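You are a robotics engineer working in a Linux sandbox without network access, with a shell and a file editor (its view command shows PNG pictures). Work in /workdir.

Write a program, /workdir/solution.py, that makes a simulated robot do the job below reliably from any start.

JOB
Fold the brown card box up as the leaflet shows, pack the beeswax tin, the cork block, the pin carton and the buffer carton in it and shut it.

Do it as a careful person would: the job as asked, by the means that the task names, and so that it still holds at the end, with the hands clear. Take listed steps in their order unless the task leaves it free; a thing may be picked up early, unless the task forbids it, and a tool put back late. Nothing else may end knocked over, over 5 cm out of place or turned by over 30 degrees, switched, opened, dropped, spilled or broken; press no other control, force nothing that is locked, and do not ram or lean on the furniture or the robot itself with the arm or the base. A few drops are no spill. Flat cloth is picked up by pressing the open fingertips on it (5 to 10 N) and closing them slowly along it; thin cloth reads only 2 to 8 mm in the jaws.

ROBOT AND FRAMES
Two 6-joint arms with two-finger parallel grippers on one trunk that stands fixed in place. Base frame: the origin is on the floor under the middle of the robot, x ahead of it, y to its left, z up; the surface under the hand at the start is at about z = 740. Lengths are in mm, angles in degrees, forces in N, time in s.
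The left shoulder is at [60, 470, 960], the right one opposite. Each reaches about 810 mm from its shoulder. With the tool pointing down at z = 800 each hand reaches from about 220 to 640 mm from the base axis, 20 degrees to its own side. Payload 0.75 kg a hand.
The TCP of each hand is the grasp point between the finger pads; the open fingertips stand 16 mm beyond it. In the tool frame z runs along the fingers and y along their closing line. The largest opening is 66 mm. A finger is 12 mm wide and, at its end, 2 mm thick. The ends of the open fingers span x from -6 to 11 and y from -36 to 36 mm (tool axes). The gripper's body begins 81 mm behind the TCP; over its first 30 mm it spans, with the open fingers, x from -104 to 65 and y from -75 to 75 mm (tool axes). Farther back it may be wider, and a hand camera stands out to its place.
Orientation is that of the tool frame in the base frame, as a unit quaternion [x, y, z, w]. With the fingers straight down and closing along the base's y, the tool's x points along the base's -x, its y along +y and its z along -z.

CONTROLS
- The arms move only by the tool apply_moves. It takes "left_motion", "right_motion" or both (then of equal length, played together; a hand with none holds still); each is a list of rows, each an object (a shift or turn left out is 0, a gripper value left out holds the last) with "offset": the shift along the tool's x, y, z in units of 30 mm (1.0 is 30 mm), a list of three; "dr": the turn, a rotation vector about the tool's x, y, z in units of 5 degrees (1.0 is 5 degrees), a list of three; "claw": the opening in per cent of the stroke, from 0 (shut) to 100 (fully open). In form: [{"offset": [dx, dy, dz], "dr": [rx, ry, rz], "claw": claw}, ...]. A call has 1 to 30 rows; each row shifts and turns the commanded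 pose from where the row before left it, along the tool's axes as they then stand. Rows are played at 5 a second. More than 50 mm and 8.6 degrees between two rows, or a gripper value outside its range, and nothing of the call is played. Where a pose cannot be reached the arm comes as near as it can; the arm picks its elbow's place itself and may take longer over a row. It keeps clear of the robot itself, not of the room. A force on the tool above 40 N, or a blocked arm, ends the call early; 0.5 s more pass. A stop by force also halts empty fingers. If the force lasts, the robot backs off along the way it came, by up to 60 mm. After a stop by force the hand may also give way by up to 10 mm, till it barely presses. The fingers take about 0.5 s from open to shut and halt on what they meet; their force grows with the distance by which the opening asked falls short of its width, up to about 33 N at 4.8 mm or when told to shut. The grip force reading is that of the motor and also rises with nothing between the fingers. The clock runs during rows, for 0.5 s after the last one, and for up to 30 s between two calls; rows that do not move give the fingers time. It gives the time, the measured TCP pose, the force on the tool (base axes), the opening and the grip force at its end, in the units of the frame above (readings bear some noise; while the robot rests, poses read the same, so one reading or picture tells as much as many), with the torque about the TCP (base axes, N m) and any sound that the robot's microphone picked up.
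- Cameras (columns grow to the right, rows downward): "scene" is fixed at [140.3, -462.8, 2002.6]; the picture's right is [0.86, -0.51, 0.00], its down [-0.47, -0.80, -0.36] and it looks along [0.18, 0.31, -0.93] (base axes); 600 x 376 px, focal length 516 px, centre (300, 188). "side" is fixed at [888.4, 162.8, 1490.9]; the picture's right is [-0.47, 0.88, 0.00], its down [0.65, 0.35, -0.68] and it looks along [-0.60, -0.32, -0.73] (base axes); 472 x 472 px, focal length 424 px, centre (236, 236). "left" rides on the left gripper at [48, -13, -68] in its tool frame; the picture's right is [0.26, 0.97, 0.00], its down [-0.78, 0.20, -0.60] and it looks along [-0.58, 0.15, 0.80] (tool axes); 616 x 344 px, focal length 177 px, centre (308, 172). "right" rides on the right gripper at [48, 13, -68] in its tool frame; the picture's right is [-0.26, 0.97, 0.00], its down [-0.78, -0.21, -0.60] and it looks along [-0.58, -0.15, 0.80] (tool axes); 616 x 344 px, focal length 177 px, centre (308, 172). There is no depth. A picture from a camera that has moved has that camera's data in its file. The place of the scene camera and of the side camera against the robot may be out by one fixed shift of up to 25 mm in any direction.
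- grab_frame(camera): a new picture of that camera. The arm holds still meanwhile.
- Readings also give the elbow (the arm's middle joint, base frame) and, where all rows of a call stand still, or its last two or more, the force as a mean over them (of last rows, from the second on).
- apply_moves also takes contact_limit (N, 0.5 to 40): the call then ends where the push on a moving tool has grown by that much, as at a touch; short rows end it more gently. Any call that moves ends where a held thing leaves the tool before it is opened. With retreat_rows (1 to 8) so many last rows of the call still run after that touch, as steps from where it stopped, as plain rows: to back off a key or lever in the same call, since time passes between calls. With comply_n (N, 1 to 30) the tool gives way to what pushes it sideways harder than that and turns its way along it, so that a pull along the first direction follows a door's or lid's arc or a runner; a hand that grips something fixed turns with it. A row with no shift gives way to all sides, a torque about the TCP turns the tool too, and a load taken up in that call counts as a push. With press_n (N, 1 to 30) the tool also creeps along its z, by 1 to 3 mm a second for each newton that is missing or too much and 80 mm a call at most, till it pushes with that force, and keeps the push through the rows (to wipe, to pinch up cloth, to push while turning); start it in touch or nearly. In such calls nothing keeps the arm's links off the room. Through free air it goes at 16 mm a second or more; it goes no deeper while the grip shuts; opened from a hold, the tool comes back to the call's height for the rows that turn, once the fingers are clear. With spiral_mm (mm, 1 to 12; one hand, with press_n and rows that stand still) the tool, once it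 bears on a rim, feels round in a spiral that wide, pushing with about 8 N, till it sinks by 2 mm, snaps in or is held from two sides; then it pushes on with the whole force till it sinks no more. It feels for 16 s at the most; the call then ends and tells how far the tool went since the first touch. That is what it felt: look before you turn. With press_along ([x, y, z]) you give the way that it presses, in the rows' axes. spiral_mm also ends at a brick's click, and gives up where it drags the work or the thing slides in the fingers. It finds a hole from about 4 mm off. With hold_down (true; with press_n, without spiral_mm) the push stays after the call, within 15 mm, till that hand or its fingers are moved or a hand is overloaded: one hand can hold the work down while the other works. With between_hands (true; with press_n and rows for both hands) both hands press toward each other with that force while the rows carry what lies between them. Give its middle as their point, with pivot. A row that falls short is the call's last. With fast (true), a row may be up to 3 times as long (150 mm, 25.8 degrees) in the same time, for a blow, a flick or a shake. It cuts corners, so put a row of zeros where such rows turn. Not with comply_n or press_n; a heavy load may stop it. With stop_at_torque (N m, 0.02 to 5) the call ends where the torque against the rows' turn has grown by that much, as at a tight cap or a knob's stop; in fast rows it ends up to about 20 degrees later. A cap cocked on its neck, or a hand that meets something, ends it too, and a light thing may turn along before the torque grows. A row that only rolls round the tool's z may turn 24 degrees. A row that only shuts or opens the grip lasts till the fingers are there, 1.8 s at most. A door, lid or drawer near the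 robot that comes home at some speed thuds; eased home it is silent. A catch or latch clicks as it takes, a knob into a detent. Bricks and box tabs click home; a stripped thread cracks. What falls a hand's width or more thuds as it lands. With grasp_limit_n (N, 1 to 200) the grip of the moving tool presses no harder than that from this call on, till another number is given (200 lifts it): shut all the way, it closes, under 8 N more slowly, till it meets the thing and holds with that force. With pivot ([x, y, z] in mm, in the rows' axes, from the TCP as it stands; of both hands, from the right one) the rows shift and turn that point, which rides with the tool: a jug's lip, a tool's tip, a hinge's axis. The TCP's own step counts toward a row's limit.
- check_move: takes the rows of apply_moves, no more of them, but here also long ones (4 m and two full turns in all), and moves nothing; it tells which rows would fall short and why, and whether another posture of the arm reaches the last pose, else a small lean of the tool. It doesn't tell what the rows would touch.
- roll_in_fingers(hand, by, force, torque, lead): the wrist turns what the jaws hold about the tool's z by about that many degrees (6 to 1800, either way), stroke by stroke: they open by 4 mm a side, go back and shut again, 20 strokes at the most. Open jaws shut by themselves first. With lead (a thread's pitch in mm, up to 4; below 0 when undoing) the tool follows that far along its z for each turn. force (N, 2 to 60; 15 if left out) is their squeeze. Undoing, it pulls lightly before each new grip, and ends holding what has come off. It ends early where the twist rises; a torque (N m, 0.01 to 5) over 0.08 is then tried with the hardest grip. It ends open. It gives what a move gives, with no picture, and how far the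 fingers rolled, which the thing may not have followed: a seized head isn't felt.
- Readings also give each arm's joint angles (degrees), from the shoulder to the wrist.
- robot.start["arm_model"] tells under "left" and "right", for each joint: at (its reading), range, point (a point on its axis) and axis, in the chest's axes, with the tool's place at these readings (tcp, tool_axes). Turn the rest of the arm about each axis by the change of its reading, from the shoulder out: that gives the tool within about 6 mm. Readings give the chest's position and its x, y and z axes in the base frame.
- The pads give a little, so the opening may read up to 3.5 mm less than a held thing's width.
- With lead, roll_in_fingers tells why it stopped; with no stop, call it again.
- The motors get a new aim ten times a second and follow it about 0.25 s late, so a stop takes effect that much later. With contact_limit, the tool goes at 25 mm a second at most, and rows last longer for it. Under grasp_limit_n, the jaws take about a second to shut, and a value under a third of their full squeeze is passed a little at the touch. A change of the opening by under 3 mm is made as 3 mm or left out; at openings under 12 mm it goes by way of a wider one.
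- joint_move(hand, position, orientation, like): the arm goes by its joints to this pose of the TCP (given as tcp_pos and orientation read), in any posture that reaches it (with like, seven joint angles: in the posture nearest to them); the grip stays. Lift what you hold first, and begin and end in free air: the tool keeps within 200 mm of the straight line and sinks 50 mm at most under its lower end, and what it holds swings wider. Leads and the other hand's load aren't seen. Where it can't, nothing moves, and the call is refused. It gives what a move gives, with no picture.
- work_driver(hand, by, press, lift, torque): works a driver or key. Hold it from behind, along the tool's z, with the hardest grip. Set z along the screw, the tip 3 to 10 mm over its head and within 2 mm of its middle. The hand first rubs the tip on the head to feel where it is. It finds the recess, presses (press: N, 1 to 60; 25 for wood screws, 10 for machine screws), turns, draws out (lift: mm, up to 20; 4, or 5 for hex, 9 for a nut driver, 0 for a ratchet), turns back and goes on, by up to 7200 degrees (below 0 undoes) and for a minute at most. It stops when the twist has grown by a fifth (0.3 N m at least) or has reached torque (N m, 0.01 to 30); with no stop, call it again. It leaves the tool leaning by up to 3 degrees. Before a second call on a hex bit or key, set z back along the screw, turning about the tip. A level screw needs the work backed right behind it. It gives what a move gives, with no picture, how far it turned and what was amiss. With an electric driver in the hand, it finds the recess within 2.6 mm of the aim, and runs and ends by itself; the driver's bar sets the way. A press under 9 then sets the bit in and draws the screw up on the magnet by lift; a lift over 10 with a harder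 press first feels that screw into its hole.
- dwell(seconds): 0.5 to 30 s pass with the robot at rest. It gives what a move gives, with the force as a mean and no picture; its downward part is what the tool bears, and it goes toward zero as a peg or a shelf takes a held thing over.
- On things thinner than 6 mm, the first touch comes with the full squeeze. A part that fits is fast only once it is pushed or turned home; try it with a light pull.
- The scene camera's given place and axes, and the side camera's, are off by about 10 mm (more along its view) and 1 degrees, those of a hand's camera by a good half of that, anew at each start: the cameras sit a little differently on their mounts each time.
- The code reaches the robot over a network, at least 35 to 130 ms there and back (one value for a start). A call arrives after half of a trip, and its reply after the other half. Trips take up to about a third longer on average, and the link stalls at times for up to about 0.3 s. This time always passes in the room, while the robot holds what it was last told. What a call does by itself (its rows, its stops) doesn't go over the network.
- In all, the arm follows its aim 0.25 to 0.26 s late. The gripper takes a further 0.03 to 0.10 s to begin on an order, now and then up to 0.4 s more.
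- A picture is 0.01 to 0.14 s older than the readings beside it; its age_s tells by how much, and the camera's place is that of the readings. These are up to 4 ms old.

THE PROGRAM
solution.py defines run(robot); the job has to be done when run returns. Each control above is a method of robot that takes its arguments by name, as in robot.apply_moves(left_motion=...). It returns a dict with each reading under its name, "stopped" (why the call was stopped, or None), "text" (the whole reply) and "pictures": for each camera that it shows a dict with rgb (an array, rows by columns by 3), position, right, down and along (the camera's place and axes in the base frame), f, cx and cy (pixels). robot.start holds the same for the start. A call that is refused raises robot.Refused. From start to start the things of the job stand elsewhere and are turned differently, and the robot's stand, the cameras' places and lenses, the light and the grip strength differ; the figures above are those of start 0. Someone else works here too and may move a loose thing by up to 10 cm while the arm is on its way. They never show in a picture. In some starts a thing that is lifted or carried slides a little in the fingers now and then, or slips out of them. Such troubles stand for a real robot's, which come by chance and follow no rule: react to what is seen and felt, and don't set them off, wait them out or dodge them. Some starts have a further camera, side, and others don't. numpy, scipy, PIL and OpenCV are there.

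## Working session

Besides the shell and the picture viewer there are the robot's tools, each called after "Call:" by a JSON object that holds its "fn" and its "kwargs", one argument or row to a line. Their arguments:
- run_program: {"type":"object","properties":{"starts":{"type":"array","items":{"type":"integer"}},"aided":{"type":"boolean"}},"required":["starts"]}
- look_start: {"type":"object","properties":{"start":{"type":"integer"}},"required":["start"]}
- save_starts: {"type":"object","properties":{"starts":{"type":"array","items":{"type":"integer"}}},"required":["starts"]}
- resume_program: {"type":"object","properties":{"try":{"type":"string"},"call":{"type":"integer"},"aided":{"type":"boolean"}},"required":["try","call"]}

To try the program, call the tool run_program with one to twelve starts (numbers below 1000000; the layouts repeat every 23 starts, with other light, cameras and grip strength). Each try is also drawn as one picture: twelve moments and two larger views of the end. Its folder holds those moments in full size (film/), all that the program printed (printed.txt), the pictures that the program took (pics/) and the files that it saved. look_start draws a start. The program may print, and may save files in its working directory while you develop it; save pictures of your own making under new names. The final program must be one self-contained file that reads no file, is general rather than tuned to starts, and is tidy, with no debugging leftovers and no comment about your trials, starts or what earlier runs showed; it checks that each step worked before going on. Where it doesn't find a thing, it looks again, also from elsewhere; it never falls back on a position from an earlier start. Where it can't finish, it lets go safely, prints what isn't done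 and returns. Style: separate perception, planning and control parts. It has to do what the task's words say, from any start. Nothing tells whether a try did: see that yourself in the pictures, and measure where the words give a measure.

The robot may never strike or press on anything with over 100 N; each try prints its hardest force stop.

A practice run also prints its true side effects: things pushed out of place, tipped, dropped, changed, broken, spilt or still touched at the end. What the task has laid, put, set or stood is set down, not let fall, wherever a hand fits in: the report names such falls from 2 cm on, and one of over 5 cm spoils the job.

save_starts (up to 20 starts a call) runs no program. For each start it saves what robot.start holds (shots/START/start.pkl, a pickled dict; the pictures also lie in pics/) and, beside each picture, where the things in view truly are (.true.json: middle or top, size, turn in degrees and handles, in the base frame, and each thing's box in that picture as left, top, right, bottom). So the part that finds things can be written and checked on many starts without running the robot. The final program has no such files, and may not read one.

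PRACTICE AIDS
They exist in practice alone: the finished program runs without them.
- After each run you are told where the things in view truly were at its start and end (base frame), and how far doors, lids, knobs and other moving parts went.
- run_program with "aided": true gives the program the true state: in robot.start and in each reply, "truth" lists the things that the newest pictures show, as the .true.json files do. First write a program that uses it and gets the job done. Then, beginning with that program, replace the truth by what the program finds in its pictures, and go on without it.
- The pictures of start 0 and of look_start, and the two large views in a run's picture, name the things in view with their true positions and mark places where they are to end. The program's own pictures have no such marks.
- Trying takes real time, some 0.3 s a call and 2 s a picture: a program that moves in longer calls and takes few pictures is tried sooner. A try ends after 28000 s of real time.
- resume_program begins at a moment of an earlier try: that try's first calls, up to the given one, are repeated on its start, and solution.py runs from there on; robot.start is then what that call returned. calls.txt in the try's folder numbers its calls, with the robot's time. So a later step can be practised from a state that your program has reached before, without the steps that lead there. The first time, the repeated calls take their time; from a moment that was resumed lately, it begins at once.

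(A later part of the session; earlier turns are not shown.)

```bash
cd /workdir && cat src/p5_fold.py src/p8_job.py; cat R L S ed.py
```

```text
from p4_plan import *

# ----------------------------------------------------------------------------
# Planning: moves that the steps share
# ----------------------------------------------------------------------------

SETTING_TIME = 30       # that a fold is held, so that the card takes a set
LEADING, HELPING = "right", "left"


def table(x, points):
    """The values of a table of rows (x, values...) at x."""
    xs, *columns = zip(*points)
    values = [np.interp(x, xs, column) for column in columns]
    return values if len(values) > 1 else values[0]


class Worker:
    """Moves in the frame of the box."""

    def __init__(self, rig, eyes):
        self.rig, self.eyes, self.angle = rig, eyes, eyes.angle

    def goal(self, *args, **options):
        return goal_at(self.eyes.place, *args, **options)

    def along(self, *vector):
        return turn(EZ, self.eyes.place[2]) @ np.ravel(vector)

    def lift(self, *hands, height=90):
        """Stop pushing and go straight up."""
        goals = {hand: self.rig[hand].goal.pushing(0) for hand in hands}
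        self.rig.move({h: [g, g.moved(max(TABLE + height - g.tip[2], 0) * EZ)] for h, g in goals.items()})

    def approach(self, goals):
        """Take hands to places above the box, and look at it once more from there."""
        self.rig.travel(goals)
        self.eyes.glance()

    def hold_down(self, hand, x, y, newtons, meanwhile, lean=0, splay=22):
        """Press the box on the table with shut fingertips, while the other hand gets ready."""
        def spot(z):
            return self.goal((x, SIGN[hand] * y, CARD + z), tool(lean, -splay * SIGN[hand], EY))
        self.approach({hand: spot(85), OTHER[hand]: meanwhile})
        self.rig.place({hand: spot(8)}, within=4)
        self.rig.move({hand: [spot(0), spot(0).pushing(-newtons * EZ)]}, step=4)

    def pinch(self, goals, gap, above):
        """Come down on upright card from a place above it and shut the fingers on it."""
        self.rig.place({hand: goal.opened(gap).moved(above) for hand, goal in goals.items()})
        self.rig.move({hand: goal.opened(gap) for hand, goal in goals.items()}, step=15)
        self.take_hold(goals)

    def take_hold(self, paths, width=CARD):
        self.rig.move(paths, rest=3)
        if not all(max(width - 5, 0.8) < self.rig[hand].gap < width + 2.5 for hand in paths):
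            raise Failed("the fingers have not got their hold")
        for hand in paths:
            self.rig[hand].trail = [self.rig[hand].goal]

    def let_go(self, hands, gap, away):
        for hand in hands:
            self.rig[hand].trail = []
        goals = {hand: self.rig[hand].goal.pushing(0).opened(gap) for hand in hands}
        self.rig.move({hand: [goal, goal, goal, goal.moved(away)] for hand, goal in goals.items()})

    def get_clear(self):
        """After trouble: take what is held back the way it came, let go, and draw the hands out."""
        rig = self.rig
        trails = {hand: [goal.pushing(0) for goal in reversed(rig[hand].trail)] for hand in HANDS if rig[hand].trail}
        with suppress(Failed):
            if trails:
                rig.move(trails, swing=4)
        for hand in sorted(HANDS, key=lambda h: -rig[h].tip[2]):
            arm = rig[hand]
            gap = min(arm.gap + 14, STROKE) if arm.gap > 0.8 else 0
            with suppress(Failed):
                self.let_go([hand], gap, -np.clip(TABLE + 140 - arm.tip[2], 0, 55) * arm.rot[:, 2])
            with suppress(Failed):
                self.lift(hand, height=150)


# ----------------------------------------------------------------------------
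# Planning: folding
# ----------------------------------------------------------------------------

FRONT_HINGE, BACK_HINGE = PANELS["front wall"].hinge, PANELS["back wall"].hinge
SIDE_Y = PANELS["left side"].hinge[1]
WALL, LID, FLAP = 43.2, 112.8, 35.0     # lengths from crease to crease or edge


def on_inner_wall(wall, bend, radius, off):
    """A point off the outer face of the inner wall, and the way into that face."""
    top = table(bend, [(0, 0), (105, 10), (180, 80)])
    rot, shift = panel_frames({"front wall": wall, "wall top": top, "inner wall": bend - top})["inner wall"]
    return rot @ vec(PANELS["inner wall"].hinge[0] - radius, SIGN[LEADING] * 40, -off) + shift, rot @ EZ


class Folder(Worker):

    def slide(self, way, newtons):
        """Press on the box with both hands and slide it through some places."""
        self.eyes.expect({"box": way[-1]}, {}, drift=(7, 7, 3))
        x, y, lean = 15, 66, -12
        if self.eyes.belief.root == "lid":
            x, lean = 150, 0
        elif self.angle("left side") < 10:
            x, y, lean = np.clip(355 - self.eyes.place[0], -20, 80), 88, 0

        def spot(hand, place):
            return goal_at(place, (x, SIGN[hand] * y, CARD), tool(lean, -18 * SIGN[hand], EY))

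        def path(hand):
            spots = [spot(hand, place) for place in (self.eyes.place, *way)]
            return [b.pushing(3 * unit(b.tip - a.tip) - newtons * EZ) for a, b in zip(spots, spots[1:])]

        self.approach(both(lambda h: spot(h, self.eyes.place).moved(75 * EZ)))
        self.rig.place(both(lambda h: spot(h, self.eyes.place).moved(14 * EZ)), within=4)
        self.rig.move(both(lambda h: spot(h, self.eyes.place).pushing(-newtons * EZ)), step=4)
        self.rig.move(both(path), step=10, swing=3)
        self.lift(*HANDS)

    def fold_up(self, hand, name, x, peak):
        """Fold a panel that lies on the table up and over, with the outer finger."""
        self.eyes.expect({name: 0.58 * peak + 4}, unsure=[name])
        rig, arm, holder = self.rig, self.rig[hand], OTHER[hand]
        out, hinge = SIGN[hand] * EY, vec(x, PANELS[name].hinge[1], CARD / 2)
        length = np.abs(PANELS[name].outline[:, 1]).max() - abs(hinge[1])

        def at(angle, radius, lean, force=(0, 0, 0)):
            point = hinge + radius * ray(angle, out) - CARD / 2 * ray(angle + 90, out)
            return self.goal(point, tool(0, -SIGN[hand] * lean, EY), STROKE, force, finger=out)

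        def bending(angle, radius):
            return table(angle, [(0, 0), (10, 110), (45, 150), (160, 170)]) / radius * ray(angle + 90, out)

        def scoop(down):
            """Press against the cut edge and raise it by friction. Tells whether it came along."""
            def on_edge(down, inward):
                return at(0, length, 10, -down * EZ - inward * out)

            holding, beside = rig[holder].goal, at(0, length + 8, 10)
            rig.place({hand: beside.moved(12 * EZ)}, within=4)
            rig.move({hand: [beside.pushing(-down * EZ), on_edge(down, 6)]}, step=2)
            angle = 0
            if self.along(out) @ (arm.tip - arm.goal.tip) > -6 and arm.tip[2] - arm.goal.tip[2] < 1.8:
                rig.move({hand: [on_edge(down, 9), on_edge(down + 2.5, 3), on_edge(down + 1.5, 13)],
                          holder: [holding, holding, holding.pushing(holding.force + self.along(5 * out))]})
                pivot, miss = arm.tip - self.along(length * out), (arm.tip - arm.goal.tip) * [1, 1, 0]
                for start, end in ((0, 24), (24, 40), (40, 50)):
                    rig.move({hand: [at(a, length, 10, bending(a, length) - 13 * ray(0.8 * a, out)).moved(miss)
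                                     for a in sweep(start, end, 4)]}, step=3)
                    level, rise = (arm.tip - pivot) @ self.along(out), (arm.tip - pivot)[2]
                    angle = np.degrees(np.arctan2(rise, level)) if np.hypot(level, rise) > length - 8 else 0
                    if not 0 < angle < 32:
                        break
            rig.move({hand: [at(angle + 10, length + 12, 10), at(25, length + 22, 20)], holder: holding}, step=10)
            return angle > 28

        self.hold_down(holder, x, 45, 21, at(0, length + 8, 10).moved(70 * EZ), splay=27)
        if self.angle(name) > 14 or any(scoop(down) for down in (2.5, 4, 5.5)):
            radius = length - 9
            rig.move({hand: [at(25, length + 14, 30), at(6, length + 8, 30), at(8, radius, 30)]}, step=6)
            rig.move({hand: [at(a, radius, 30, min(a / 50, 1) * bending(a, radius)) for a in sweep(8, peak, 10)]}, step=6)
            rig.wait(SETTING_TIME)
            rig.move({hand: [at(a, radius, 30) for a in sweep(peak, 70, 20)]}, step=12)
        self.lift(hand, holder)

    def fold_ear(self, hand, end, peak):
        """Pinch an ear from above and turn it in about its crease."""
        s, name, rest = SIGN[hand], f"{hand} {end} ear", 0.58 * peak + 2
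        self.eyes.expect({name: rest}, unsure=[name])
        way = -1 if end == "front" else 1
        root, start = vec(way * 58.3, s * SIDE_Y, CARD / 2), self.angle(name)

        def at(angle, side):
            rot = turn(EX, s * (side - 90)) @ turn(EZ, -s * way * angle)
            return self.goal(root + rot @ vec(way * 37, 0, 27.5), rot @ tool(way * 15, 0, way * EY))

        side = self.angle(hand + " side")
        self.hold_down(OTHER[hand], 5 - 15 * way, 48, 16, at(start, side).opened(40).moved(65 * EZ))
        self.pinch({hand: at(start, side)}, 40, 30 * EZ)
        self.rig.move({hand: [at(a, 87) for a in sweep(start, peak, 12)]})
        self.rig.wait(SETTING_TIME)
        self.rig.move({hand: [at(a, 87) for a in sweep(peak, rest + 7, 12)]})
        self.let_go([hand], 26, 60 * EZ)
        self.lift(OTHER[hand])

    def tip_up(self, way, lean, splay, forth, back):
        """Hold both sides and stand the tray on its front or back, so that the wall there is folded up.

        The courses forth and back give, by the tray's slope, the x of its hinge on the table.
        """
        hinge = BACK_HINGE if way > 0 else FRONT_HINGE
        start = self.goal(hinge, np.eye(3)).tip[0]
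        forth = [(8, start), *forth]

        def at(hand, slope, course, press=0):
            tilt = turn(EX, -SIGN[hand] * splay)
            grip = vec(18 * way, SIGN[hand] * SIDE_Y, CARD / 2) + 21 * tilt @ EZ
            rot = turn(EY, way * slope)
            goal = self.goal(hinge + rot @ (grip - hinge), rot @ tilt @ tool(way * lean, 0, EY),
                             force=-press * np.clip((slope - 60) / 25, 0, 1) * EZ)
            return goal.moved((table(slope, course) - start) * EX)

        self.approach(both(lambda h: at(h, 0, forth).opened(36).moved(85 * EZ)))
        self.pinch(both(lambda h: at(h, 0, forth)), 36, 35 * EZ)
        self.rig.move(both(lambda h: [at(h, a, forth, 8) for a in sweep(0, 91, 5)]), step=12, swing=4)
        drags = [both(lambda h: at(h, 91, forth, 8).moved(way * drag * EX)) for drag in (24, 18, 12, 6, 0)]
        self.rig.move(next((d for d in drags if all(self.rig[h].strain(d[h]) < 2.4 for h in HANDS)), drags[-1]), step=6)
        self.rig.wait(SETTING_TIME)
        self.rig.move(both(lambda h: [at(h, a, back) for a in sweep(91, back[0][0], 5)]), swing=4)
        self.let_go(HANDS, 30, 70 * EZ)

    def raise_front_wall(self):
        back = [(3, 287), (12, 287), (75, 425)]
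        raised = {"box": vec(back[0][1] - FRONT_HINGE[0], *self.eyes.place[1:]), "front wall": 48}
        self.eyes.expect(raised, unsure=["front wall"], drift=(7, 7, 3))
        self.tip_up(-1, 32, 12, [(40, 400), (80, 432)], back)

    def raise_back_wall(self):
        """Leaves the box lying on its lid."""
        back = [(46, 305), (65, 262), (78, 234), (90, 222)]
        raised = {"box": vec(back[0][1] - BACK_HINGE[0], *self.eyes.place[1:]), "back wall": 45}
        self.eyes.expect(raised | {"root": "lid"}, raised, unsure=["back wall"], drift=(7, 7, 3))
        self.tip_up(1, 47, 3, [(20, 380), *back], back)

    def across_wall(self, point, lean, gap, force=(0, 0, 0), finger=None, aside=10):
        s = SIGN[LEADING]
        return self.goal(point, turn(EY, -lean) @ tool(0, -aside * s, s * EX), gap, force, finger=finger)

    def bend_wall_top(self):
        """Push the front wall upright, pinch the inner wall and bend it inward."""
        self.eyes.expect({"front wall": 49, "inner wall": 51}, {}, unsure=["front wall"])
        wall, bend = self.angle("front wall"), self.angle("wall top") + self.angle("inner wall")

        def holding(wall, bend, gap=0):
            return self.across_wall(on_inner_wall(wall, bend, 17, -CARD / 2)[0], 90 - wall - bend, gap, aside=20)

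        def behind_edge():
            edge = on_inner_wall(wall, bend, 39.4, 0)[0]
            return self.across_wall(edge - vec(10, 0, 14), -14, STROKE, finger=-EX, aside=20)

        self.hold_down(HELPING, 38, 62, 20, behind_edge().moved(vec(15, 0, 70)), lean=-14, splay=25)
        self.rig.place({LEADING: [behind_edge().moved(vec(6, 0, 35)), behind_edge()]})
        self.rig.move({LEADING: holding(80, bend, STROKE)}, step=8, swing=4)
        self.take_hold({LEADING: [holding(80, bend, gap) for gap in (50, 35, 20, 0)]})
        self.rig.move({LEADING: [holding(table(a, [(bend, 80), (105, 36)]), a) for a in sweep(bend, 105, 10)]}, swing=4)
        self.rig.wait(SETTING_TIME)
        self.rig.move({LEADING: [holding(40, 85), holding(46, 64)]}, swing=4)
        self.let_go([LEADING], 30, 50 * self.along(ray(70)))
        self.lift(LEADING, HELPING, height=110)

    def roll_inner_wall(self):
        """Roll the inner wall over the ears with the inner finger and squeeze it till its tabs click."""
        latched = {"front wall": 89, "wall top": 80, "inner wall": 99, "left side": 89, "right side": 89,
                   "left front ear": 90, "right front ear": 90}
        self.eyes.expect(latched, {"front wall": 58, "wall top": 40, "inner wall": 65}, {})
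        rig, clicks = self.rig, self.rig.clicks
        wall, bend = self.angle("front wall"), self.angle("wall top") + self.angle("inner wall")

        def rolling(wall, bend, off=0):
            lean, clear, newtons = table(bend, [(55, 4, 16, 0), (105, 8, 14, 6), (130, 7, 8, 7), (150, 3, 0, 5)])
            point, inward = on_inner_wall(wall, bend, 31, off)
            gap = (point[0] - (FRONT_HINGE[0] - WALL * cosd(wall) - clear)) / cosd(lean)
            way = unit(inward + np.clip((150 - bend) / 25, 0, 2) * unit((FRONT_HINGE - point) * [1, 0, 1]))
            return self.across_wall(point, lean, np.clip(gap, 0, STROKE), (off == 0) * newtons * way, EX)

        def tucking(x, z, lean=0):
            gap = (x + 63) / cosd(lean) if x > -56 else 0
            return self.across_wall((x, SIGN[LEADING] * 40, z), lean, gap, (4, 0, 0), EX)

        self.hold_down(HELPING, 22, 52, 20, rolling(wall, bend, 14).moved(50 * EZ), lean=-10)
        rig.place({LEADING: rolling(wall, bend, 14)}, within=4)
        course = [(bend, wall), (bend + 8, max(wall, 60)), (max(bend + 10, 105), 68), (max(bend + 12, 130), 76), (180, 90)]
        for a in sweep(bend, 150, 16):
            rig.move({LEADING: [rolling(table(b, course), b) for b in (max(a - 8, bend), a)]}, step=5)
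        rig.move({LEADING: [tucking(-40, 15), tucking(-46, 17), tucking(-52, 20), tucking(-58, 21)]}, step=4, rest=2)
        for lean in (-10, 8, -15, 9):
            if rig.clicks < clicks + 2:
                rig.move({LEADING: tucking(-58, 21, lean)}, swing=3, rest=2)
        rig.move({LEADING: tucking(-58, 20)}, swing=3)
        self.let_go([LEADING], 30, 80 * EZ)
        self.lift(HELPING)

    def set_on_base(self):
        """Press the tray down on its base, so that the lid rises off the table."""
        self.eyes.expect({"root": "base"}, {}, drift=(8, 8, 4))
        hand = "left" if self.eyes.place[1] > 0 else "right"
        s, start = SIGN[hand], self.angle("back wall")

        def at(slope, off, push=0):
            point = BACK_HINGE + s * 30 * EY + 62 * ray(180 - slope) + off * ray(90 - slope)
            return self.goal(point, tool(-18 - slope / 3, -15 * s, EY), force=-push * EZ)

        self.approach({hand: at(start, 20).moved(90 * ray(55))})
        self.rig.move({hand: at(start, 12)})
        self.rig.move({hand: [at(a, 1.5) for a in sweep(start, 0, 5)] + [at(0, 1.5, 4)]}, step=5)
        self.lift(hand)

    def fold_flap(self):
        """Raise the lid till its flap can be pinched, and turn the flap in."""
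        self.eyes.expect({"flap": 62}, unsure=["flap"])
        rig, s, start = self.rig, SIGN[LEADING], self.angle("back wall")
        hinge, peak = BACK_HINGE + s * 50 * EY, 106

        def along_flap(slope):
            return turn(EY, 90 - slope) @ tool(0, -15 * s, s * EX)

        def behind(slope, radius, off, gap=STROKE):
            point = hinge + radius * ray(slope) + off * ray(slope - 90)
            return self.goal(point, along_flap(table(slope, [(start, 90), (72, 73)])), gap, finger=EX)

        def holding(slope, flap):
            point = hinge + (WALL + LID) * ray(slope) + 8 * ray(slope + flap)
            return self.goal(point, along_flap(slope + flap))

        def edge(x, z):
            return behind(start, WALL + LID + FLAP, 0).moved(vec(x, 0, z))

        self.hold_down(HELPING, -5, 55, 15, edge(0, 45), lean=-18)
        rig.place({LEADING: [edge(14, 20), edge(14, -26)]}, within=6)
        rig.move({LEADING: [behind(a, 164, 2) for a in sweep(start, 72, 6)]}, step=12)
        self.take_hold({LEADING: [behind(72, 164, 2, gap) for gap in (50, 35, 20, 4)] + [behind(72, 164, 0, 0)]})
        rig.move({LEADING: [holding(table(a, [(0, 72), (70, start)]), a) for a in sweep(0, peak, 8)]}, swing=4)
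        rig.wait(SETTING_TIME)
        rig.move({LEADING: [holding(start, a) for a in sweep(peak, 65, 10)]})
        self.let_go([LEADING], 30, 60 * self.along(ray(start + 65)))
        self.lift(HELPING)
from p5_fold import *

# ----------------------------------------------------------------------------
# The job
# ----------------------------------------------------------------------------


@dataclass
class Step:
    name: str
    action: callable
    done: callable = None       # tells from the belief whether it has worked
    x: float = None             # how far from the robot the box has to be for it


class Job:
    def __init__(self, robot):
        self.rig = Rig(robot)
        self.eyes = Lookout(self.rig)
        self.folder = Folder(self.rig, self.eyes)
        self.room, self.site = None, USUAL_SITE

    def get_ready(self):
        self.eyes.first_look()
        self.room = Room(obstacles(self.eyes.scene.view(self.eyes.belief)))
        self.site = self.room.site()

    def bring_to(self, x):
        """Slide the box to its site, at some distance from the robot."""
        site = vec(x, *self.site[1:])
        for slack, newtons in ((1.0, 5), (1.1, 5), (1.3, 7), (1.6, 9), (2.0, 0)):
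            if (np.abs(self.eyes.place - site) < slack * vec(8, 12, 4.5)).all():
                return
            if newtons:
                self.perform(partial(self.folder.slide, self.room.way(self.eyes.place, site), newtons))
        raise Failed("the box does not slide to its site")

    def perform(self, action):
        """Do something to the box, get clear of it if that goes wrong, and see what has come of it."""
        try:
            action()
        except Failed as trouble:
            print("Interrupted:", trouble)
            self.folder.get_clear()
            self.eyes.survey(troubled=True)
        else:
            self.eyes.survey()

    def steps(self):
        """The steps in the leaflet's order."""
        eyes, folder, angle = self.eyes, self.folder, self.eyes.angle

        def folded(crease, least):
            return lambda: angle(crease) > least

        def bend():
            return angle("wall top") + angle("inner wall")

        yield Step("find the blank", self.get_ready)
        yield Step("calibrate", eyes.calibrate, x=self.site[0])
        for hand in HANDS:
            yield Step(f"fold the {hand} side up", partial(folder.fold_up, hand, hand + " side", 0, 150),
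                       folded(hand + " side", 81), self.site[0])
        for hand in HANDS:
            yield Step(f"fold the {hand} front ear in", partial(folder.fold_ear, hand, "front", 146),
                       folded(hand + " front ear", 68), 341)
        yield Step("fold the front wall up", folder.raise_front_wall, folded("front wall", 35), 338)
        yield Step("bend the wall top", folder.bend_wall_top, lambda: bend() > 35, 349)
        yield Step("roll the inner wall in", folder.roll_inner_wall,
                   lambda: bend() > 160 and angle("front wall") > 80, 349)
        for hand in HANDS:
            yield Step(f"fold the {hand} back ear in", partial(folder.fold_ear, hand, "back", 148),
                       folded(hand + " back ear", 70), 329)
        yield Step("fold the back wall up", folder.raise_back_wall, folded("back wall", 35), 332)
        for hand in HANDS:
            yield Step(f"fold the {hand} wing in", partial(folder.fold_up, hand, hand + " wing", 174, 162),
                       folded(hand + " wing", 90), 245)
        yield Step("set the box on its base", folder.set_on_base, lambda: eyes.belief.root == "base", 247)
        yield Step("fold the flap", folder.fold_flap, folded("flap", 45), 250)

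    def attempt(self, step):
        for tries in range(4):
            if step.done() if step.done else tries:
                return
            if tries == 3:
                raise Failed(f"could not {step.name}")
            if step.x:
                self.bring_to(step.x)
            self.perform(step.action) if step.done else step.action()
#!/bin/bash
# R 'args of develop' : write the dev stub
printf "import sys; sys.path.insert(0,'/workdir')\nfrom dv import *\n$2\ndef run(robot): develop(robot,$1)\n" > /workdir/solution.py
#!/bin/bash
# usage: L [run prefix] [from step] [to step]
d=$(ls -d /workdir/runs/${1:-}* | tail -1); awk -v a=${2:-0} -v b=${3:-99} '/^== [0-9]/{k=$2} k>=a&&k<=b' $d/log.txt | grep -v " pic [a-z]* | *$\|hover:.*| *$"
#!/bin/bash
# summary of all starts of a run
for d in /workdir/runs/$1*; do echo "##### $(basename $d)"; grep -h "${2:-^==\|FIT\|REFUSED\|PRINT\|reach}" $d/log.txt | cut -c1-${3:-220}; done
def sub(path, old, new, n=1):
    s=open(path).read(); assert s.count(old)>=1,(path,old); assert n==0 or s.count(old)==n,(path,old,s.count(old)); open(path,'w').write(s.replace(old,new))
def between(path,a,b,new):
    s=open(path).read(); i=s.index(a); j=s.index(b,i) if b else len(s); open(path,'w').write(s[:i]+new+s[j:])
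P0,P1,P2,P3,P4,P5,P6,P7,P8=['/workdir/src/'+f+'.py' for f in ('p0_base','p1_model','p2_see','p3_control','p4_plan','p5_fold','p6_pack','p7_shut','p8_job')]
```

```bash
cd /workdir && cat src/p2_see.py
```

```text
from p1_model import *

# ----------------------------------------------------------------------------
# Perception: pictures
# ----------------------------------------------------------------------------

NEUTRAL = 0.25      # edge strength that speaks neither for nor against a fit
PIECE = 14.0        # pixels of an edge that are judged together
STEP, BAND, FLUTES = range(3)   # how an edge shows: sharp, as a crease in flat card, or as a cut across the flutes


def blur(image, sigma):
    return cv2.GaussianBlur(image, (0, 0), sigma)


def disc(radius):
    return cv2.getStructuringElement(cv2.MORPH_ELLIPSE, (2 * radius + 1, 2 * radius + 1))


def large_parts(mask, least):
    _, labels, stats, _ = cv2.connectedComponentsWithStats(mask.astype(np.uint8))
    return (stats[labels, cv2.CC_STAT_AREA] >= least) & (labels > 0)


class View:
    """A picture and the camera that took it."""

    def __init__(self, picture):
        self.rgb = np.asarray(picture["rgb"])
        self.position = np.array(picture["position"], float)
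        axes = np.array([picture[key] for key in ("right", "down", "along")])
        self.axes = Rotation.from_matrix(axes.T).as_matrix()
        self.f = picture["f"]
        self.centre = vec(picture["cx"], picture["cy"]) - 0.5
        self.size = np.array(self.rgb.shape[1::-1])
        self.planes = colour_planes(self.rgb)

    def moved(self, shift, rot, pivot):
        """The same picture from a camera that is turned about a pivot and shifted."""
        view = copy.copy(self)
        view.position = pivot + shift + rot @ (self.position - pivot)
        view.axes = rot @ self.axes
        return view

    def local(self, points):
        return (points - self.position) @ self.axes

    def pixels(self, local):
        return self.centre + self.f * local[..., :2] / np.maximum(local[..., 2:], 5)

    def project(self, points):
        return self.pixels(self.local(points))

    def from_above(self, centre, half, z, cell):
        """Points of a level rectangle, their colours, and where those show no robot."""
        xs, ys = (np.arange(c - h, c + h, cell) for c, h in zip(centre, half))
        points = np.stack(np.meshgrid(xs, ys, [z]), -1)[:, :, 0]
        pixels = self.project(points).astype(np.float32)
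        colours = cv2.remap(self.rgb, pixels, None, cv2.INTER_LINEAR).astype(np.float32)
        return points, colours, cv2.remap(self.planes[..., 3], pixels, None, cv2.INTER_LINEAR) > 0.5


def robot_mask(rgb):
    """The black and grey parts of the robot."""
    smooth = blur(rgb.astype(np.float32), 1.0)
    value = smooth.max(2) / np.percentile(smooth[..., 0], 90)
    grey = smooth[..., 2] > 0.78 * smooth[..., 0]
    dark = ((value < 0.24) | (grey & (value < 0.46))).astype(np.uint8)
    core = cv2.morphologyEx(dark, cv2.MORPH_OPEN, disc(3))
    robot = large_parts(core, 900).astype(np.uint8)
    for _ in range(4):
        robot = cv2.dilate(robot, disc(2)) & dark
    return cv2.dilate(robot, disc(2)) > 0


def colour_planes(rgb):
    """Lightness, a tint that is lower on card than on wood, warmth, and what is not robot."""
    red, green, blue = cv2.split(np.log(blur(rgb.astype(np.float32), 0.5) + 10))
    free = ~robot_mask(rgb)
    return np.dstack([(red + green + blue) / 3, red - 1.7 * green + 0.7 * blue, red - blue,
                      free.astype(np.float32)])


def finger_corner(rgb, near, toward):
    """The pixel of a dark fingertip that lies farthest in a direction."""
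    u, v = np.round(near).astype(int) - 30
    patch = cv2.resize(rgb[v:v + 60, u:u + 60, 0], None, fx=4, fy=4, interpolation=cv2.INTER_CUBIC)
    dark = patch <= np.percentile(patch, [5, 70]).mean()
    _, labels, stats, _ = cv2.connectedComponentsWithStats(dark.astype(np.uint8))
    pixels = np.argwhere(labels == 1 + stats[1:, cv2.CC_STAT_AREA].argmax())[:, ::-1]
    return (pixels[(pixels @ toward).argmax()] + 0.5) / 4 - 0.5 + [u, v]


def colour_masks(colours):
    """Where a picture of the table shows each colour, after the wood's usual one."""
    red, green, blue = cv2.split(np.log(blur(colours, 0.7) + 10))
    warmth, greenness = red - blue, green - red
    wooden = (warmth > 0.15) & (red > 4.4)
    wood = np.median(warmth[wooden]) if wooden.any() else 0.5
    masks = {"yellow": (green - blue > wood + 0.25) & (greenness > -0.25),
             "blue": (warmth < -0.35) & (blue - green > 0.1),
             "green": (greenness > 0.22) & (green - blue > 0.08)}
    masks["brown"] = (warmth > 0.55 * wood) & ~masks["yellow"]
    masks["white"] = (warmth < 0.5 * wood) & (green > np.percentile(green, 80) - 0.12)
    return masks


def obstacles(view):
    """Points on the rims of what stands on the table besides the card."""
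    points, colours, free = view.from_above((470, -50), (270, 400), TABLE + BOARD / 2, 3.0)
    other = (~colour_masks(colours)["brown"] & free).astype(np.uint8)
    other = large_parts(cv2.morphologyEx(other, cv2.MORPH_OPEN, disc(2)), 250).astype(np.uint8)
    return points[other > cv2.erode(other, disc(1))]


def item_guesses(view, item, centre, half):
    """Likely places and headings of an item, by its colour and shape; the best first."""
    cell = 2.0
    points, colours, free = view.from_above(centre, half, TABLE + BOARD + ITEM_HEIGHT, cell)
    masks = colour_masks(colours)
    coloured = (masks[item.colour] & free).astype(np.float32)
    around = np.where(free, coloured, 0.5 * (item.colour == "brown")).astype(np.float32)
    filling = (masks["white"] & free).astype(np.float32)
    grid = cell * np.stack(np.meshgrid(*2 * [np.arange(-25, 26)]), -1).reshape(-1, 2)
    headings, scores = np.arange(0, 10 if item.round else 180, 10), []

    def share(mask, region):
        return cv2.filter2D(mask, -1, (region / region.sum()).reshape(51, 51), borderType=cv2.BORDER_REPLICATE)

    for heading in headings:
        local = grid @ turn(EZ, heading)[:2, :2]
        top, near, far = (inside(item.outline + m * np.sign(item.outline) * (0.7 if item.round else 1), local)
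                          for m in (0, 6, 13))
        if item.colour in ("blue", "green"):
            label = inside(item.label, local)
            score = 0.8 * share(coloured, top & ~label) + 0.2 * share(filling, label)
        else:
            score = share(coloured, top)
        scores.append(score - share(around, far & ~near))
    best, heading = np.max(scores, 0), headings[np.argmax(scores, 0)]
    peaks = np.argwhere((best == cv2.dilate(best, disc(10))) & (best > 0.25))
    peaks = sorted(map(tuple, peaks), key=lambda p: -best[p])[:3]
    return [vec(*points[p][:2], heading[p]) for p in peaks]


# ----------------------------------------------------------------------------
# Perception: fitting the edges of a model to pictures
# ----------------------------------------------------------------------------

@dataclass
class Edges:
    """Pieces of the edges of a model, and how the unknowns move them."""
    points: np.ndarray
    along: np.ndarray
    kinds: np.ndarray
    weights: np.ndarray
    parts: np.ndarray
    motion: np.ndarray = None   # by piece, axis and unknown

    @classmethod
    def of_lines(cls, lines, view):
        """Cut lines (start, end, kind, weight, part) into pieces."""
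        starts, ends, kinds, weights, parts = map(np.array, zip(*lines))
        distance = np.linalg.norm((starts + ends) / 2 - view.position, axis=1)
        length = np.minimum(PIECE * distance / view.f, 25)
        counts = (np.linalg.norm(ends - starts, axis=1) / length).astype(int) + 1
        line = np.repeat(np.arange(len(lines)), counts)
        along = ((ends - starts) / counts[:, None])[line]
        steps = np.concatenate([np.arange(count) + 0.5 for count in counts])
        return cls(starts[line] + steps[:, None] * along, along, kinds[line], weights[line], parts[line])

    def take(self, chosen):
        return Edges(*(values[chosen] for values in vars(self).values()))


def swing(points, pivot, axis):
    """Motion of points for each degree of a turn."""
    return np.radians(np.cross(axis, points - pivot))


def slides(points, pivot):
    """Motion of points with a thing's x, y and heading."""
    return [np.tile(EX, (len(points), 1)), np.tile(EY, (len(points), 1)), swing(points, pivot, EZ)]


def inside(outline, points):
    """Which points lie in a convex outline."""
    sides = np.roll(outline, -1, 0) - outline
    offsets = points[:, None, :2] - outline
    turns = sides[:, 0] * offsets[..., 1] - sides[:, 1] * offsets[..., 0]
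    return (turns > 0).all(1) | (turns < 0).all(1)


def unhidden(edges, frames, view):
    """Which pieces no panel of the box hides."""
    seen = np.ones(len(edges.points), bool)
    for name, (rot, shift) in frames.items():
        local, eye = (edges.points - shift) @ rot, (view.position - shift) @ rot
        height, eye_height = local[:, 2] - CARD / 2, eye[2] - CARD / 2
        behind = (height * np.sign(eye_height) < -1.2) & (edges.parts != name)
        share = (height / (height - eye_height + 1e-9))[behind, None]
        seen[behind] &= ~inside(PANELS[name].outline, local[behind] + share * (eye - local[behind]))
    return seen


def box_edges(box, view):
    """Visible edges of the box, moved by its x, y and heading and by each crease."""
    frames = box.frames()
    eyes = {name: (view.position - shift) @ rot for name, (rot, shift) in frames.items()}
    lines = []

    def add(name, start, end, kind=STEP, weight=1.0):
        rot, shift = frames[name]
        lines.append((rot @ start + shift, rot @ end + shift, kind, weight, name))

    for name, start, end, outward in CUTS:
        sight = eyes[name] - np.append((start + end) / 2, 0)
        face = CARD * view.f * (sight[:2] @ outward) / (sight @ sight)      # pixels that the cut is wide
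        if face > 0.8 and abs(outward[1]) > 0.6:
            add(name, np.append(start, CARD / 2), np.append(end, CARD / 2), FLUTES, min(face, 2.5))
        for z, in_view in ((CARD, eyes[name][2] > CARD), (0, eyes[name][2] < 0)):
            if in_view or face > 0:
                add(name, np.append(start, z), np.append(end, z))
    for name, (start, end) in CREASES.items():
        panel, angle = PANELS[name], box.angles[name]
        corner = CARD / 2 * (EZ + np.tan(np.radians(min(angle, 110) / 2)) * panel.out)
        side = 1 if min(eyes[name][2], eyes[panel.parent][2]) > CARD else -0.7
        add(name, start + side * corner, end + side * corner, BAND if angle < 15 else STEP)
    edges = Edges.of_lines(lines, view)
    motion = slides(edges.points, box.origin)
    for name in CREASES:
        (rot, shift), panel = frames[name], PANELS[name]
        carried = np.isin(edges.parts, beyond(name)) - float(box.root in beyond(name))
        motion.append(carried[:, None] * swing(edges.points, rot @ panel.hinge + shift, rot @ panel.axis))
    return replace(edges, motion=np.stack(motion, -1)).take(unhidden(edges, frames, view))


def item_edges(name, place, box, view):
    """Visible edges of an item, moved by its x, y, heading and the height of its top."""
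    item, rot, top = ITEMS[name], turn(EZ, place[2]), place[[0, 1, 3]]
    lines = []
    for outline in (item.outline, item.label):
        corners = np.insert(outline, 2, 0, axis=1) @ rot.T + top if outline is not None else []
        for start, end in zip(corners, np.roll(corners, -1, 0)):
            lines.append((start, end, STEP, 1.0, name))
            if outline is item.outline and (view.position - start) @ np.cross(end - start, EZ) > 0:
                lines.append((start - ITEM_HEIGHT * EZ, end - ITEM_HEIGHT * EZ, STEP, 1.0, name))
    edges = Edges.of_lines(lines, view)
    motion = slides(edges.points, top) + [np.tile(EZ, (len(edges.points), 1))]
    return replace(edges, motion=np.stack(motion, -1)).take(unhidden(edges, box.frames(), view))


def smooth(profiles, sigma, order=0):
    return gaussian_filter1d(profiles, sigma, axis=1, order=order, mode="nearest")


def step_strength(light, tint, warmth):
    """How much of a sharp edge there is along each profile (0 to 1)."""
    trust = np.clip(np.exp(light) / 130, 0, 1)
    slope = np.sqrt(np.gradient(light, axis=1) ** 2 + (6 * trust * smooth(tint, 1.3, 1)) ** 2
                    + (0.7 * trust * smooth(warmth, 0.8, 1)) ** 2)
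    around = smooth(slope, 4)
    peak = np.maximum(slope - 0.85 * around, 0)
    return peak / (peak + 0.008 + 0.35 * around)


def band_strength(light, tint, widths):
    """How much of a soft dark band of a given width there is along each profile."""
    depth = np.zeros_like(light)
    sigmas = vec(1.2, 2.0, 3.2)
    nearest = np.abs(np.log(sigmas / widths[:, None])).argmin(1)
    for i, sigma in enumerate(sigmas):
        level = smooth((light - 1.5 * tint)[nearest == i], 0.6 * sigma)
        away = int(2.2 * sigma + 0.5)
        sides = np.roll(level, away, 1) - level, np.roll(level, -away, 1) - level
        depth[nearest == i] = np.maximum(np.minimum(*sides) + 0.3 * np.maximum(*sides), 0)
    return depth ** 2 / (depth ** 2 + 0.045 ** 2)


def flute_strength(strips):
    """How much of a narrow dashed line there is across each strip of lightness."""
    ripple = np.abs(np.diff(strips, axis=1)).mean(1)
    peak = np.maximum(ripple - smooth(ripple, 4), 0)
    return peak ** 2 / (peak ** 2 + 0.035 ** 2)


def crowding(pixels, normals, length, fluted):
    """How many pieces like it lie on each piece in the picture, itself included."""
    offsets = pixels[None] - pixels[:, None]
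    across = np.einsum("nka,na->nk", offsets, normals)
    along = np.sqrt(np.maximum((offsets ** 2).sum(2) - across ** 2, 0))
    overlap = np.exp(-across ** 2 / 3) * np.clip(1 - 2 * along / (length + length.T), 0, 1)
    return (overlap * (np.abs(normals @ normals.T) > 0.95) * (fluted == fluted[:, None])).sum(1).clip(1)


def profiles(view, edges, reach):
    """For each piece in view: part, weight, motion across itself, and what lies across it."""
    pixels = view.project(edges.points)
    chosen = ((pixels > -reach / 2) & (pixels < view.size + reach / 2)).all(1)
    chosen &= view.local(edges.points)[:, 2] > 25
    chosen[0] = True
    edges, pixels = edges.take(chosen), pixels[chosen]
    local = view.local(edges.points)
    piece = view.project(edges.points + edges.along / 2) - view.project(edges.points - edges.along / 2)
    length = np.linalg.norm(piece, axis=1, keepdims=True) + 1e-9
    normals = piece[:, ::-1] * [1, -1] / length
    moved = view.pixels(local + 0.01 * edges.motion.transpose(2, 0, 1) @ view.axes)
    flow = 100 * np.einsum("kna,na->nk", moved - pixels, normals)

    stretch = np.linspace(-0.44, 0.44, 9)[:, None] * (piece / length * np.clip(length, 7, 2 * PIECE))[:, None]
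    across = np.arange(-reach - 8, reach + 9)[:, None] * normals[:, None]
    grid = (pixels[:, None, None] + stretch[:, :, None] + across[:, None]).astype(np.float32)
    strips = cv2.remap(view.planes, grid.reshape(-1, grid.shape[2], 2), None, cv2.INTER_LINEAR)
    strips = strips.reshape(*grid.shape[:3], 4)
    light, tint, warmth, free = np.moveaxis(strips.mean(1), -1, 0)
    bands = band_strength(light, tint, 1.5 * view.f / np.maximum(local[:, 2], 25))
    strength = np.choose(edges.kinds[:, None], [step_strength(light, tint, warmth), bands, flute_strength(strips[..., 0])])
    seen = smooth(free, 1.0) > 0.99
    weights = edges.weights * np.minimum(length[:, 0] / PIECE, 1.3) / crowding(pixels, normals, length, edges.kinds == FLUTES)
    return edges.parts, weights, flow, (strength * seen)[:, 8:-8], seen[:, 8:-8]


class Match:
    """The edges of a model laid over pictures, with what these show across each piece."""

    def __init__(self, scenes, reach):
        self.scenes, self.reach = scenes, reach
        self.parts, self.weights, self.flow, self.strength, self.seen = map(
            np.concatenate, zip(*(profiles(view, edges, reach) for view, edges in scenes)))
        self.gain = (maximum_filter1d(self.strength, 2, axis=1) - NEUTRAL) * self.seen

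    def read(self, table, offsets):
        columns = np.clip(offsets + self.reach + 0.5, 0, 2 * self.reach).astype(np.int32)
        return table.ravel()[columns + np.arange(len(table)) * table.shape[1]]

    def pull(self, sigma):
        """For each place on a profile: where the edge near it lies, and how sure that is."""
        peaks = self.strength ** 3
        mass = smooth(peaks, sigma) + 1e-9
        places = smooth(peaks * np.arange(-self.reach, self.reach + 1), sigma) / mass
        return places, mass / (mass + 0.06 / sigma)

    def search(self, start, sigmas, tries, rng):
        """Values of the unknowns, in units of their doubt, that fit best; the best first."""
        _, spans, ways = np.linalg.svd(self.flow * np.sqrt(self.weights)[:, None], full_matrices=False)
        ways = ways[:max(3, np.count_nonzero(spans > 1))].T
        flow, prior = self.flow @ ways, start @ ways
        pairs = (flow[:, :, None] * flow[:, None]).reshape(len(flow), -1)
        steps = 1.2 * rng.standard_normal((tries, len(prior))) - prior
        steps[0] = 0
        for sigma in sigmas:
            places, certainty = self.pull(sigma)
            for _ in range(3):
                offsets = steps @ flow.T
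                weights = self.read(certainty, offsets) * self.weights / (sigma ** 2 + 1)
                known = (weights @ pairs).reshape(-1, len(prior), len(prior)) + np.eye(len(prior))
                wanted = (weights * self.read(places, offsets)) @ flow - prior
                steps = np.linalg.solve(known, wanted[..., None])[..., 0]
            worth = self.read(self.gain, steps @ flow.T) @ self.weights - 0.5 * ((steps + prior) ** 2).sum(1)
            steps = steps[np.argsort(-worth)[:max(len(steps) // 2, 1)]]
        best = steps[:1]
        for step in steps:
            if len(best) < 4 and np.abs((best - step) @ flow.T).max(1).min() > 5:
                best = np.vstack([best, step])
        return (best + prior) @ ways.T

    def worth(self):
        return self.gain[:, self.reach] @ self.weights

    def known(self):
        """Information that the pictures give about the unknowns."""
        weights = self.pull(1.0)[1][:, self.reach] * self.weights / 4
        return self.flow.T @ (self.flow * weights[:, None])

    def support(self, parts=None):
        """Mean edge strength on some parts, and the number of their pieces in view."""
        weights = self.weights * self.seen[:, self.reach]
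        if parts is not None:
            weights = weights * np.isin(self.parts, parts)
        return weights @ self.gain[:, self.reach] / (weights.sum() + 1e-6) + NEUTRAL, weights.sum()


# ----------------------------------------------------------------------------
# Perception: one estimate of the cameras, the arms' true angles and the things
# ----------------------------------------------------------------------------

JOINT_DOUBT = vec(1.0, 0.6, 0.6, 2.5, 1.8, 2.5)
HAND_MOUNT_DOUBT = vec(4, 4, 8, 0.5, 0.5, 0.5)
SCENE_MOUNT_DOUBT = vec(15, 15, 25, 1, 1, 1)
SLACK_DOUBT = vec(0.9, 0.9, 0.9, 0.3, 0.3, 0.3)     # of a hand's pose, anew in each picture
FINGER_CORNER = vec(7.6, 33.8, 0.3)                 # of an open finger, from between the tips


class Belief:
    """Named groups of unknowns: their expected values, and the covariance of all."""

    def __init__(self, sizes, root):
        ends = np.cumsum(list(sizes.values()))
        self.slots = {name: np.arange(end - size, end) for (name, size), end in zip(sizes.items(), ends)}
        self.mean, self.cov, self.root = np.zeros(ends[-1]), 1e-4 * np.eye(ends[-1]), root

    def __getitem__(self, name):
        return self.mean[self.slots[name]]

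    def shifted(self, step=0.0):
        other = copy.copy(self)
        other.mean, other.cov = self.mean + step, self.cov.copy()
        return other

    def set(self, name, mean, doubt):
        slots = self.slots[name]
        self.cov[slots] = self.cov[:, slots] = 0
        self.mean[slots], self.cov[slots, slots] = mean, np.square(doubt)

    def loosen(self, name, doubt):
        self.cov[self.slots[name], self.slots[name]] += np.square(doubt)

    def slopes(self, function):
        """Change of function(belief) with each unknown."""
        steps = 1e-3 * np.eye(len(self.mean))
        return 1e3 * (np.array([function(self.shifted(step)) for step in steps]) - function(self)).T

    def measure(self, function, seen, doubt):
        """Take in a measured value of function(belief), unless it is far from the expected one."""
        slopes, miss = self.slopes(function), seen - function(self)
        inverse = np.linalg.inv(slopes @ self.cov @ slopes.T + doubt ** 2 * np.eye(len(miss)))
        if miss @ inverse @ miss < 25:
            gain = self.cov @ slopes.T @ inverse
            self.mean, self.cov = self.mean + gain @ miss, self.cov - gain @ slopes @ self.cov

    @property
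    def box(self):
        x, y, heading = self["box"]
        return Box(vec(x, y, TABLE), heading, {name: self[name][0] for name in CREASES}, self.root)


def first_belief():
    cameras = {"scene mount": SCENE_MOUNT_DOUBT}
    for hand in HANDS:
        cameras.update({hand + " joints": JOINT_DOUBT, hand + " mount": HAND_MOUNT_DOUBT,
                        hand + " slack": SLACK_DOUBT})
    belief = Belief({**dict.fromkeys(cameras, 6), "box": 3, **dict.fromkeys(CREASES, 1),
                     **dict.fromkeys(ITEMS, 4)}, "base")
    for name, doubt in cameras.items():
        belief.set(name, 0, doubt)
    return belief


class Shot:
    """A picture, with the joint angles at which a hand's camera took it."""

    def __init__(self, camera, picture, chain=None, q=None):
        self.camera, self.given, self.chain, self.q = camera, View(picture), chain, q
        self.read = chain.forward(q) if chain else None
        self.slopes = None

    def mounted(self, belief):
        view, mount = self.given, belief[self.camera + " mount"]
        return view.moved(view.axes @ mount[:3], spin(view.axes @ np.radians(mount[3:])), view.position)

    def view(self, belief):
        """The picture with the camera where it is believed to have been."""
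        if not self.chain:
            return self.mounted(belief)
        tip, rot, _ = self.chain.forward(self.q + np.radians(belief[self.camera + " joints"]))
        slack = belief[self.camera + " slack"]
        return self.mounted(belief).moved(tip - self.read[0] + slack[:3],
                                          spin(np.radians(slack[3:])) @ rot @ self.read[1].T, self.read[0])

    def scene(self, belief, things):
        """The view, and the edges of the things with their motion against it for all unknowns."""
        view, box, found = self.view(belief), belief.box, []
        if self.slopes is None:
            self.slopes = belief.slopes(
                lambda b: (lambda v: np.r_[v.position, rotvec_of(v.axes @ view.axes.T)])(self.view(b)))
        for thing in things:
            edges = box_edges(box, view) if thing == "box" else item_edges(thing, belief[thing], box, view)
            names = ["box", *CREASES] if thing == "box" else [thing]
            motion = -self.slopes[:3] - np.cross(self.slopes[3:].T, (edges.points - view.position)[:, None]).swapaxes(1, 2)
            motion[..., np.concatenate([belief.slots[name] for name in names])] = edges.motion
            found.append(vars(replace(edges, motion=motion)).values())
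        return view, Edges(*map(np.concatenate, zip(*found)))

    def finger_corners(self, belief):
        tip, rot, _ = self.read
        corners = FINGER_CORNER * [(1, -SIGN[self.camera], 1), (1, SIGN[self.camera], 1)]
        return self.mounted(belief).project(tip + corners @ rot.T).ravel()

    def find_finger_corners(self, belief):
        ways = np.array([(1, -1), (-0.2, -1)]) * [SIGN[self.camera], 1]
        expected = self.finger_corners(belief).reshape(2, 2)
        return np.concatenate([finger_corner(self.given.rgb, near, way) for near, way in zip(expected, ways)])


@dataclass
class Fit:
    belief: Belief
    worth: float
    match: Match


def fit_edges(prior, shots, things, tries=400, reach=60):
    """The belief that is left when the edges of the things are fitted to the shots."""
    prior, rng = prior.shifted(), np.random.default_rng(0)
    for hand in HANDS:
        prior.set(hand + " slack", 0, SLACK_DOUBT)
    root = np.linalg.cholesky(prior.cov + 1e-6 * np.eye(len(prior.mean)))

    def match_at(units, reach):
        scenes = [shot.scene(prior.shifted(root @ units), things) for shot in shots]
        return Match([(view, replace(edges, motion=edges.motion @ root)) for view, edges in scenes], reach)

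    fits, none = [], np.zeros(len(root))
    for units in match_at(none, reach).search(none, (7, 4.5, 3, 2, 1.2), tries, rng):
        for near, sigmas in ((16, (3, 2, 1.2)), (8, (1.5, 1.0))):
            units = match_at(units, near).search(units, sigmas, 1, rng)[0]
        match = match_at(units, 4)
        fits.append(Fit(prior.shifted(root @ units), match.worth() - 0.5 * units @ units, match))
    best = max(fits, key=lambda fit: fit.worth)
    best.belief.cov = root @ np.linalg.solve(best.match.known() + np.eye(len(root)), root.T)
    return best


def best_fit(priors, shots, things, **options):
    return max((fit_edges(prior, shots, things, **options) for prior in priors), key=lambda fit: fit.worth)


def find_box(belief, shots, centre, half):
    """Look for the box, folded as believed, anywhere in a range of x, y and heading."""
    ranked, rng = [], np.random.default_rng(0)
    steps = vec(50, 50, 12)
    for place in itertools.product(*(c + s * np.arange(-(h // s), h // s + 1) for c, h, s in zip(centre, half, steps))):
        guess = belief.shifted()
        guess.mean[guess.slots["box"]] = place
        root = np.eye(len(guess.mean))[:, guess.slots["box"]] * steps / 2

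        def match_at(units, reach):
            scenes = [shot.scene(guess.shifted(root @ units), ["box"]) for shot in shots]
            return Match([(view, replace(edges, motion=edges.motion @ root)) for view, edges in scenes], reach)

        units = match_at(np.zeros(3), 30).search(np.zeros(3), (4, 2.5, 1.5), 60, rng)[0]
        guess.set("box", place + units * steps / 2, (6, 6, 2))
        ranked.append((match_at(np.zeros(3), 4).worth(), guess))
    ranked.sort(key=lambda entry: -entry[0])
    return best_fit([guess for _, guess in ranked[:6]], shots, ["box"], tries=100)


def find_item(belief, shots, name, centre, half):
    """Look for an item anywhere in a range of x and y. Gives None if nothing is like it."""
    priors = []
    for shot in shots:
        for place in item_guesses(shot.view(belief), ITEMS[name], centre, half):
            priors.append(belief.shifted())
            priors[-1].set(name, [*place, TABLE + BOARD + ITEM_HEIGHT], (3, 3, 0.1 if ITEMS[name].round else 6, 2))
    return fit_edges(priors[0], shots, [name], tries=100, reach=24) if priors else None
```

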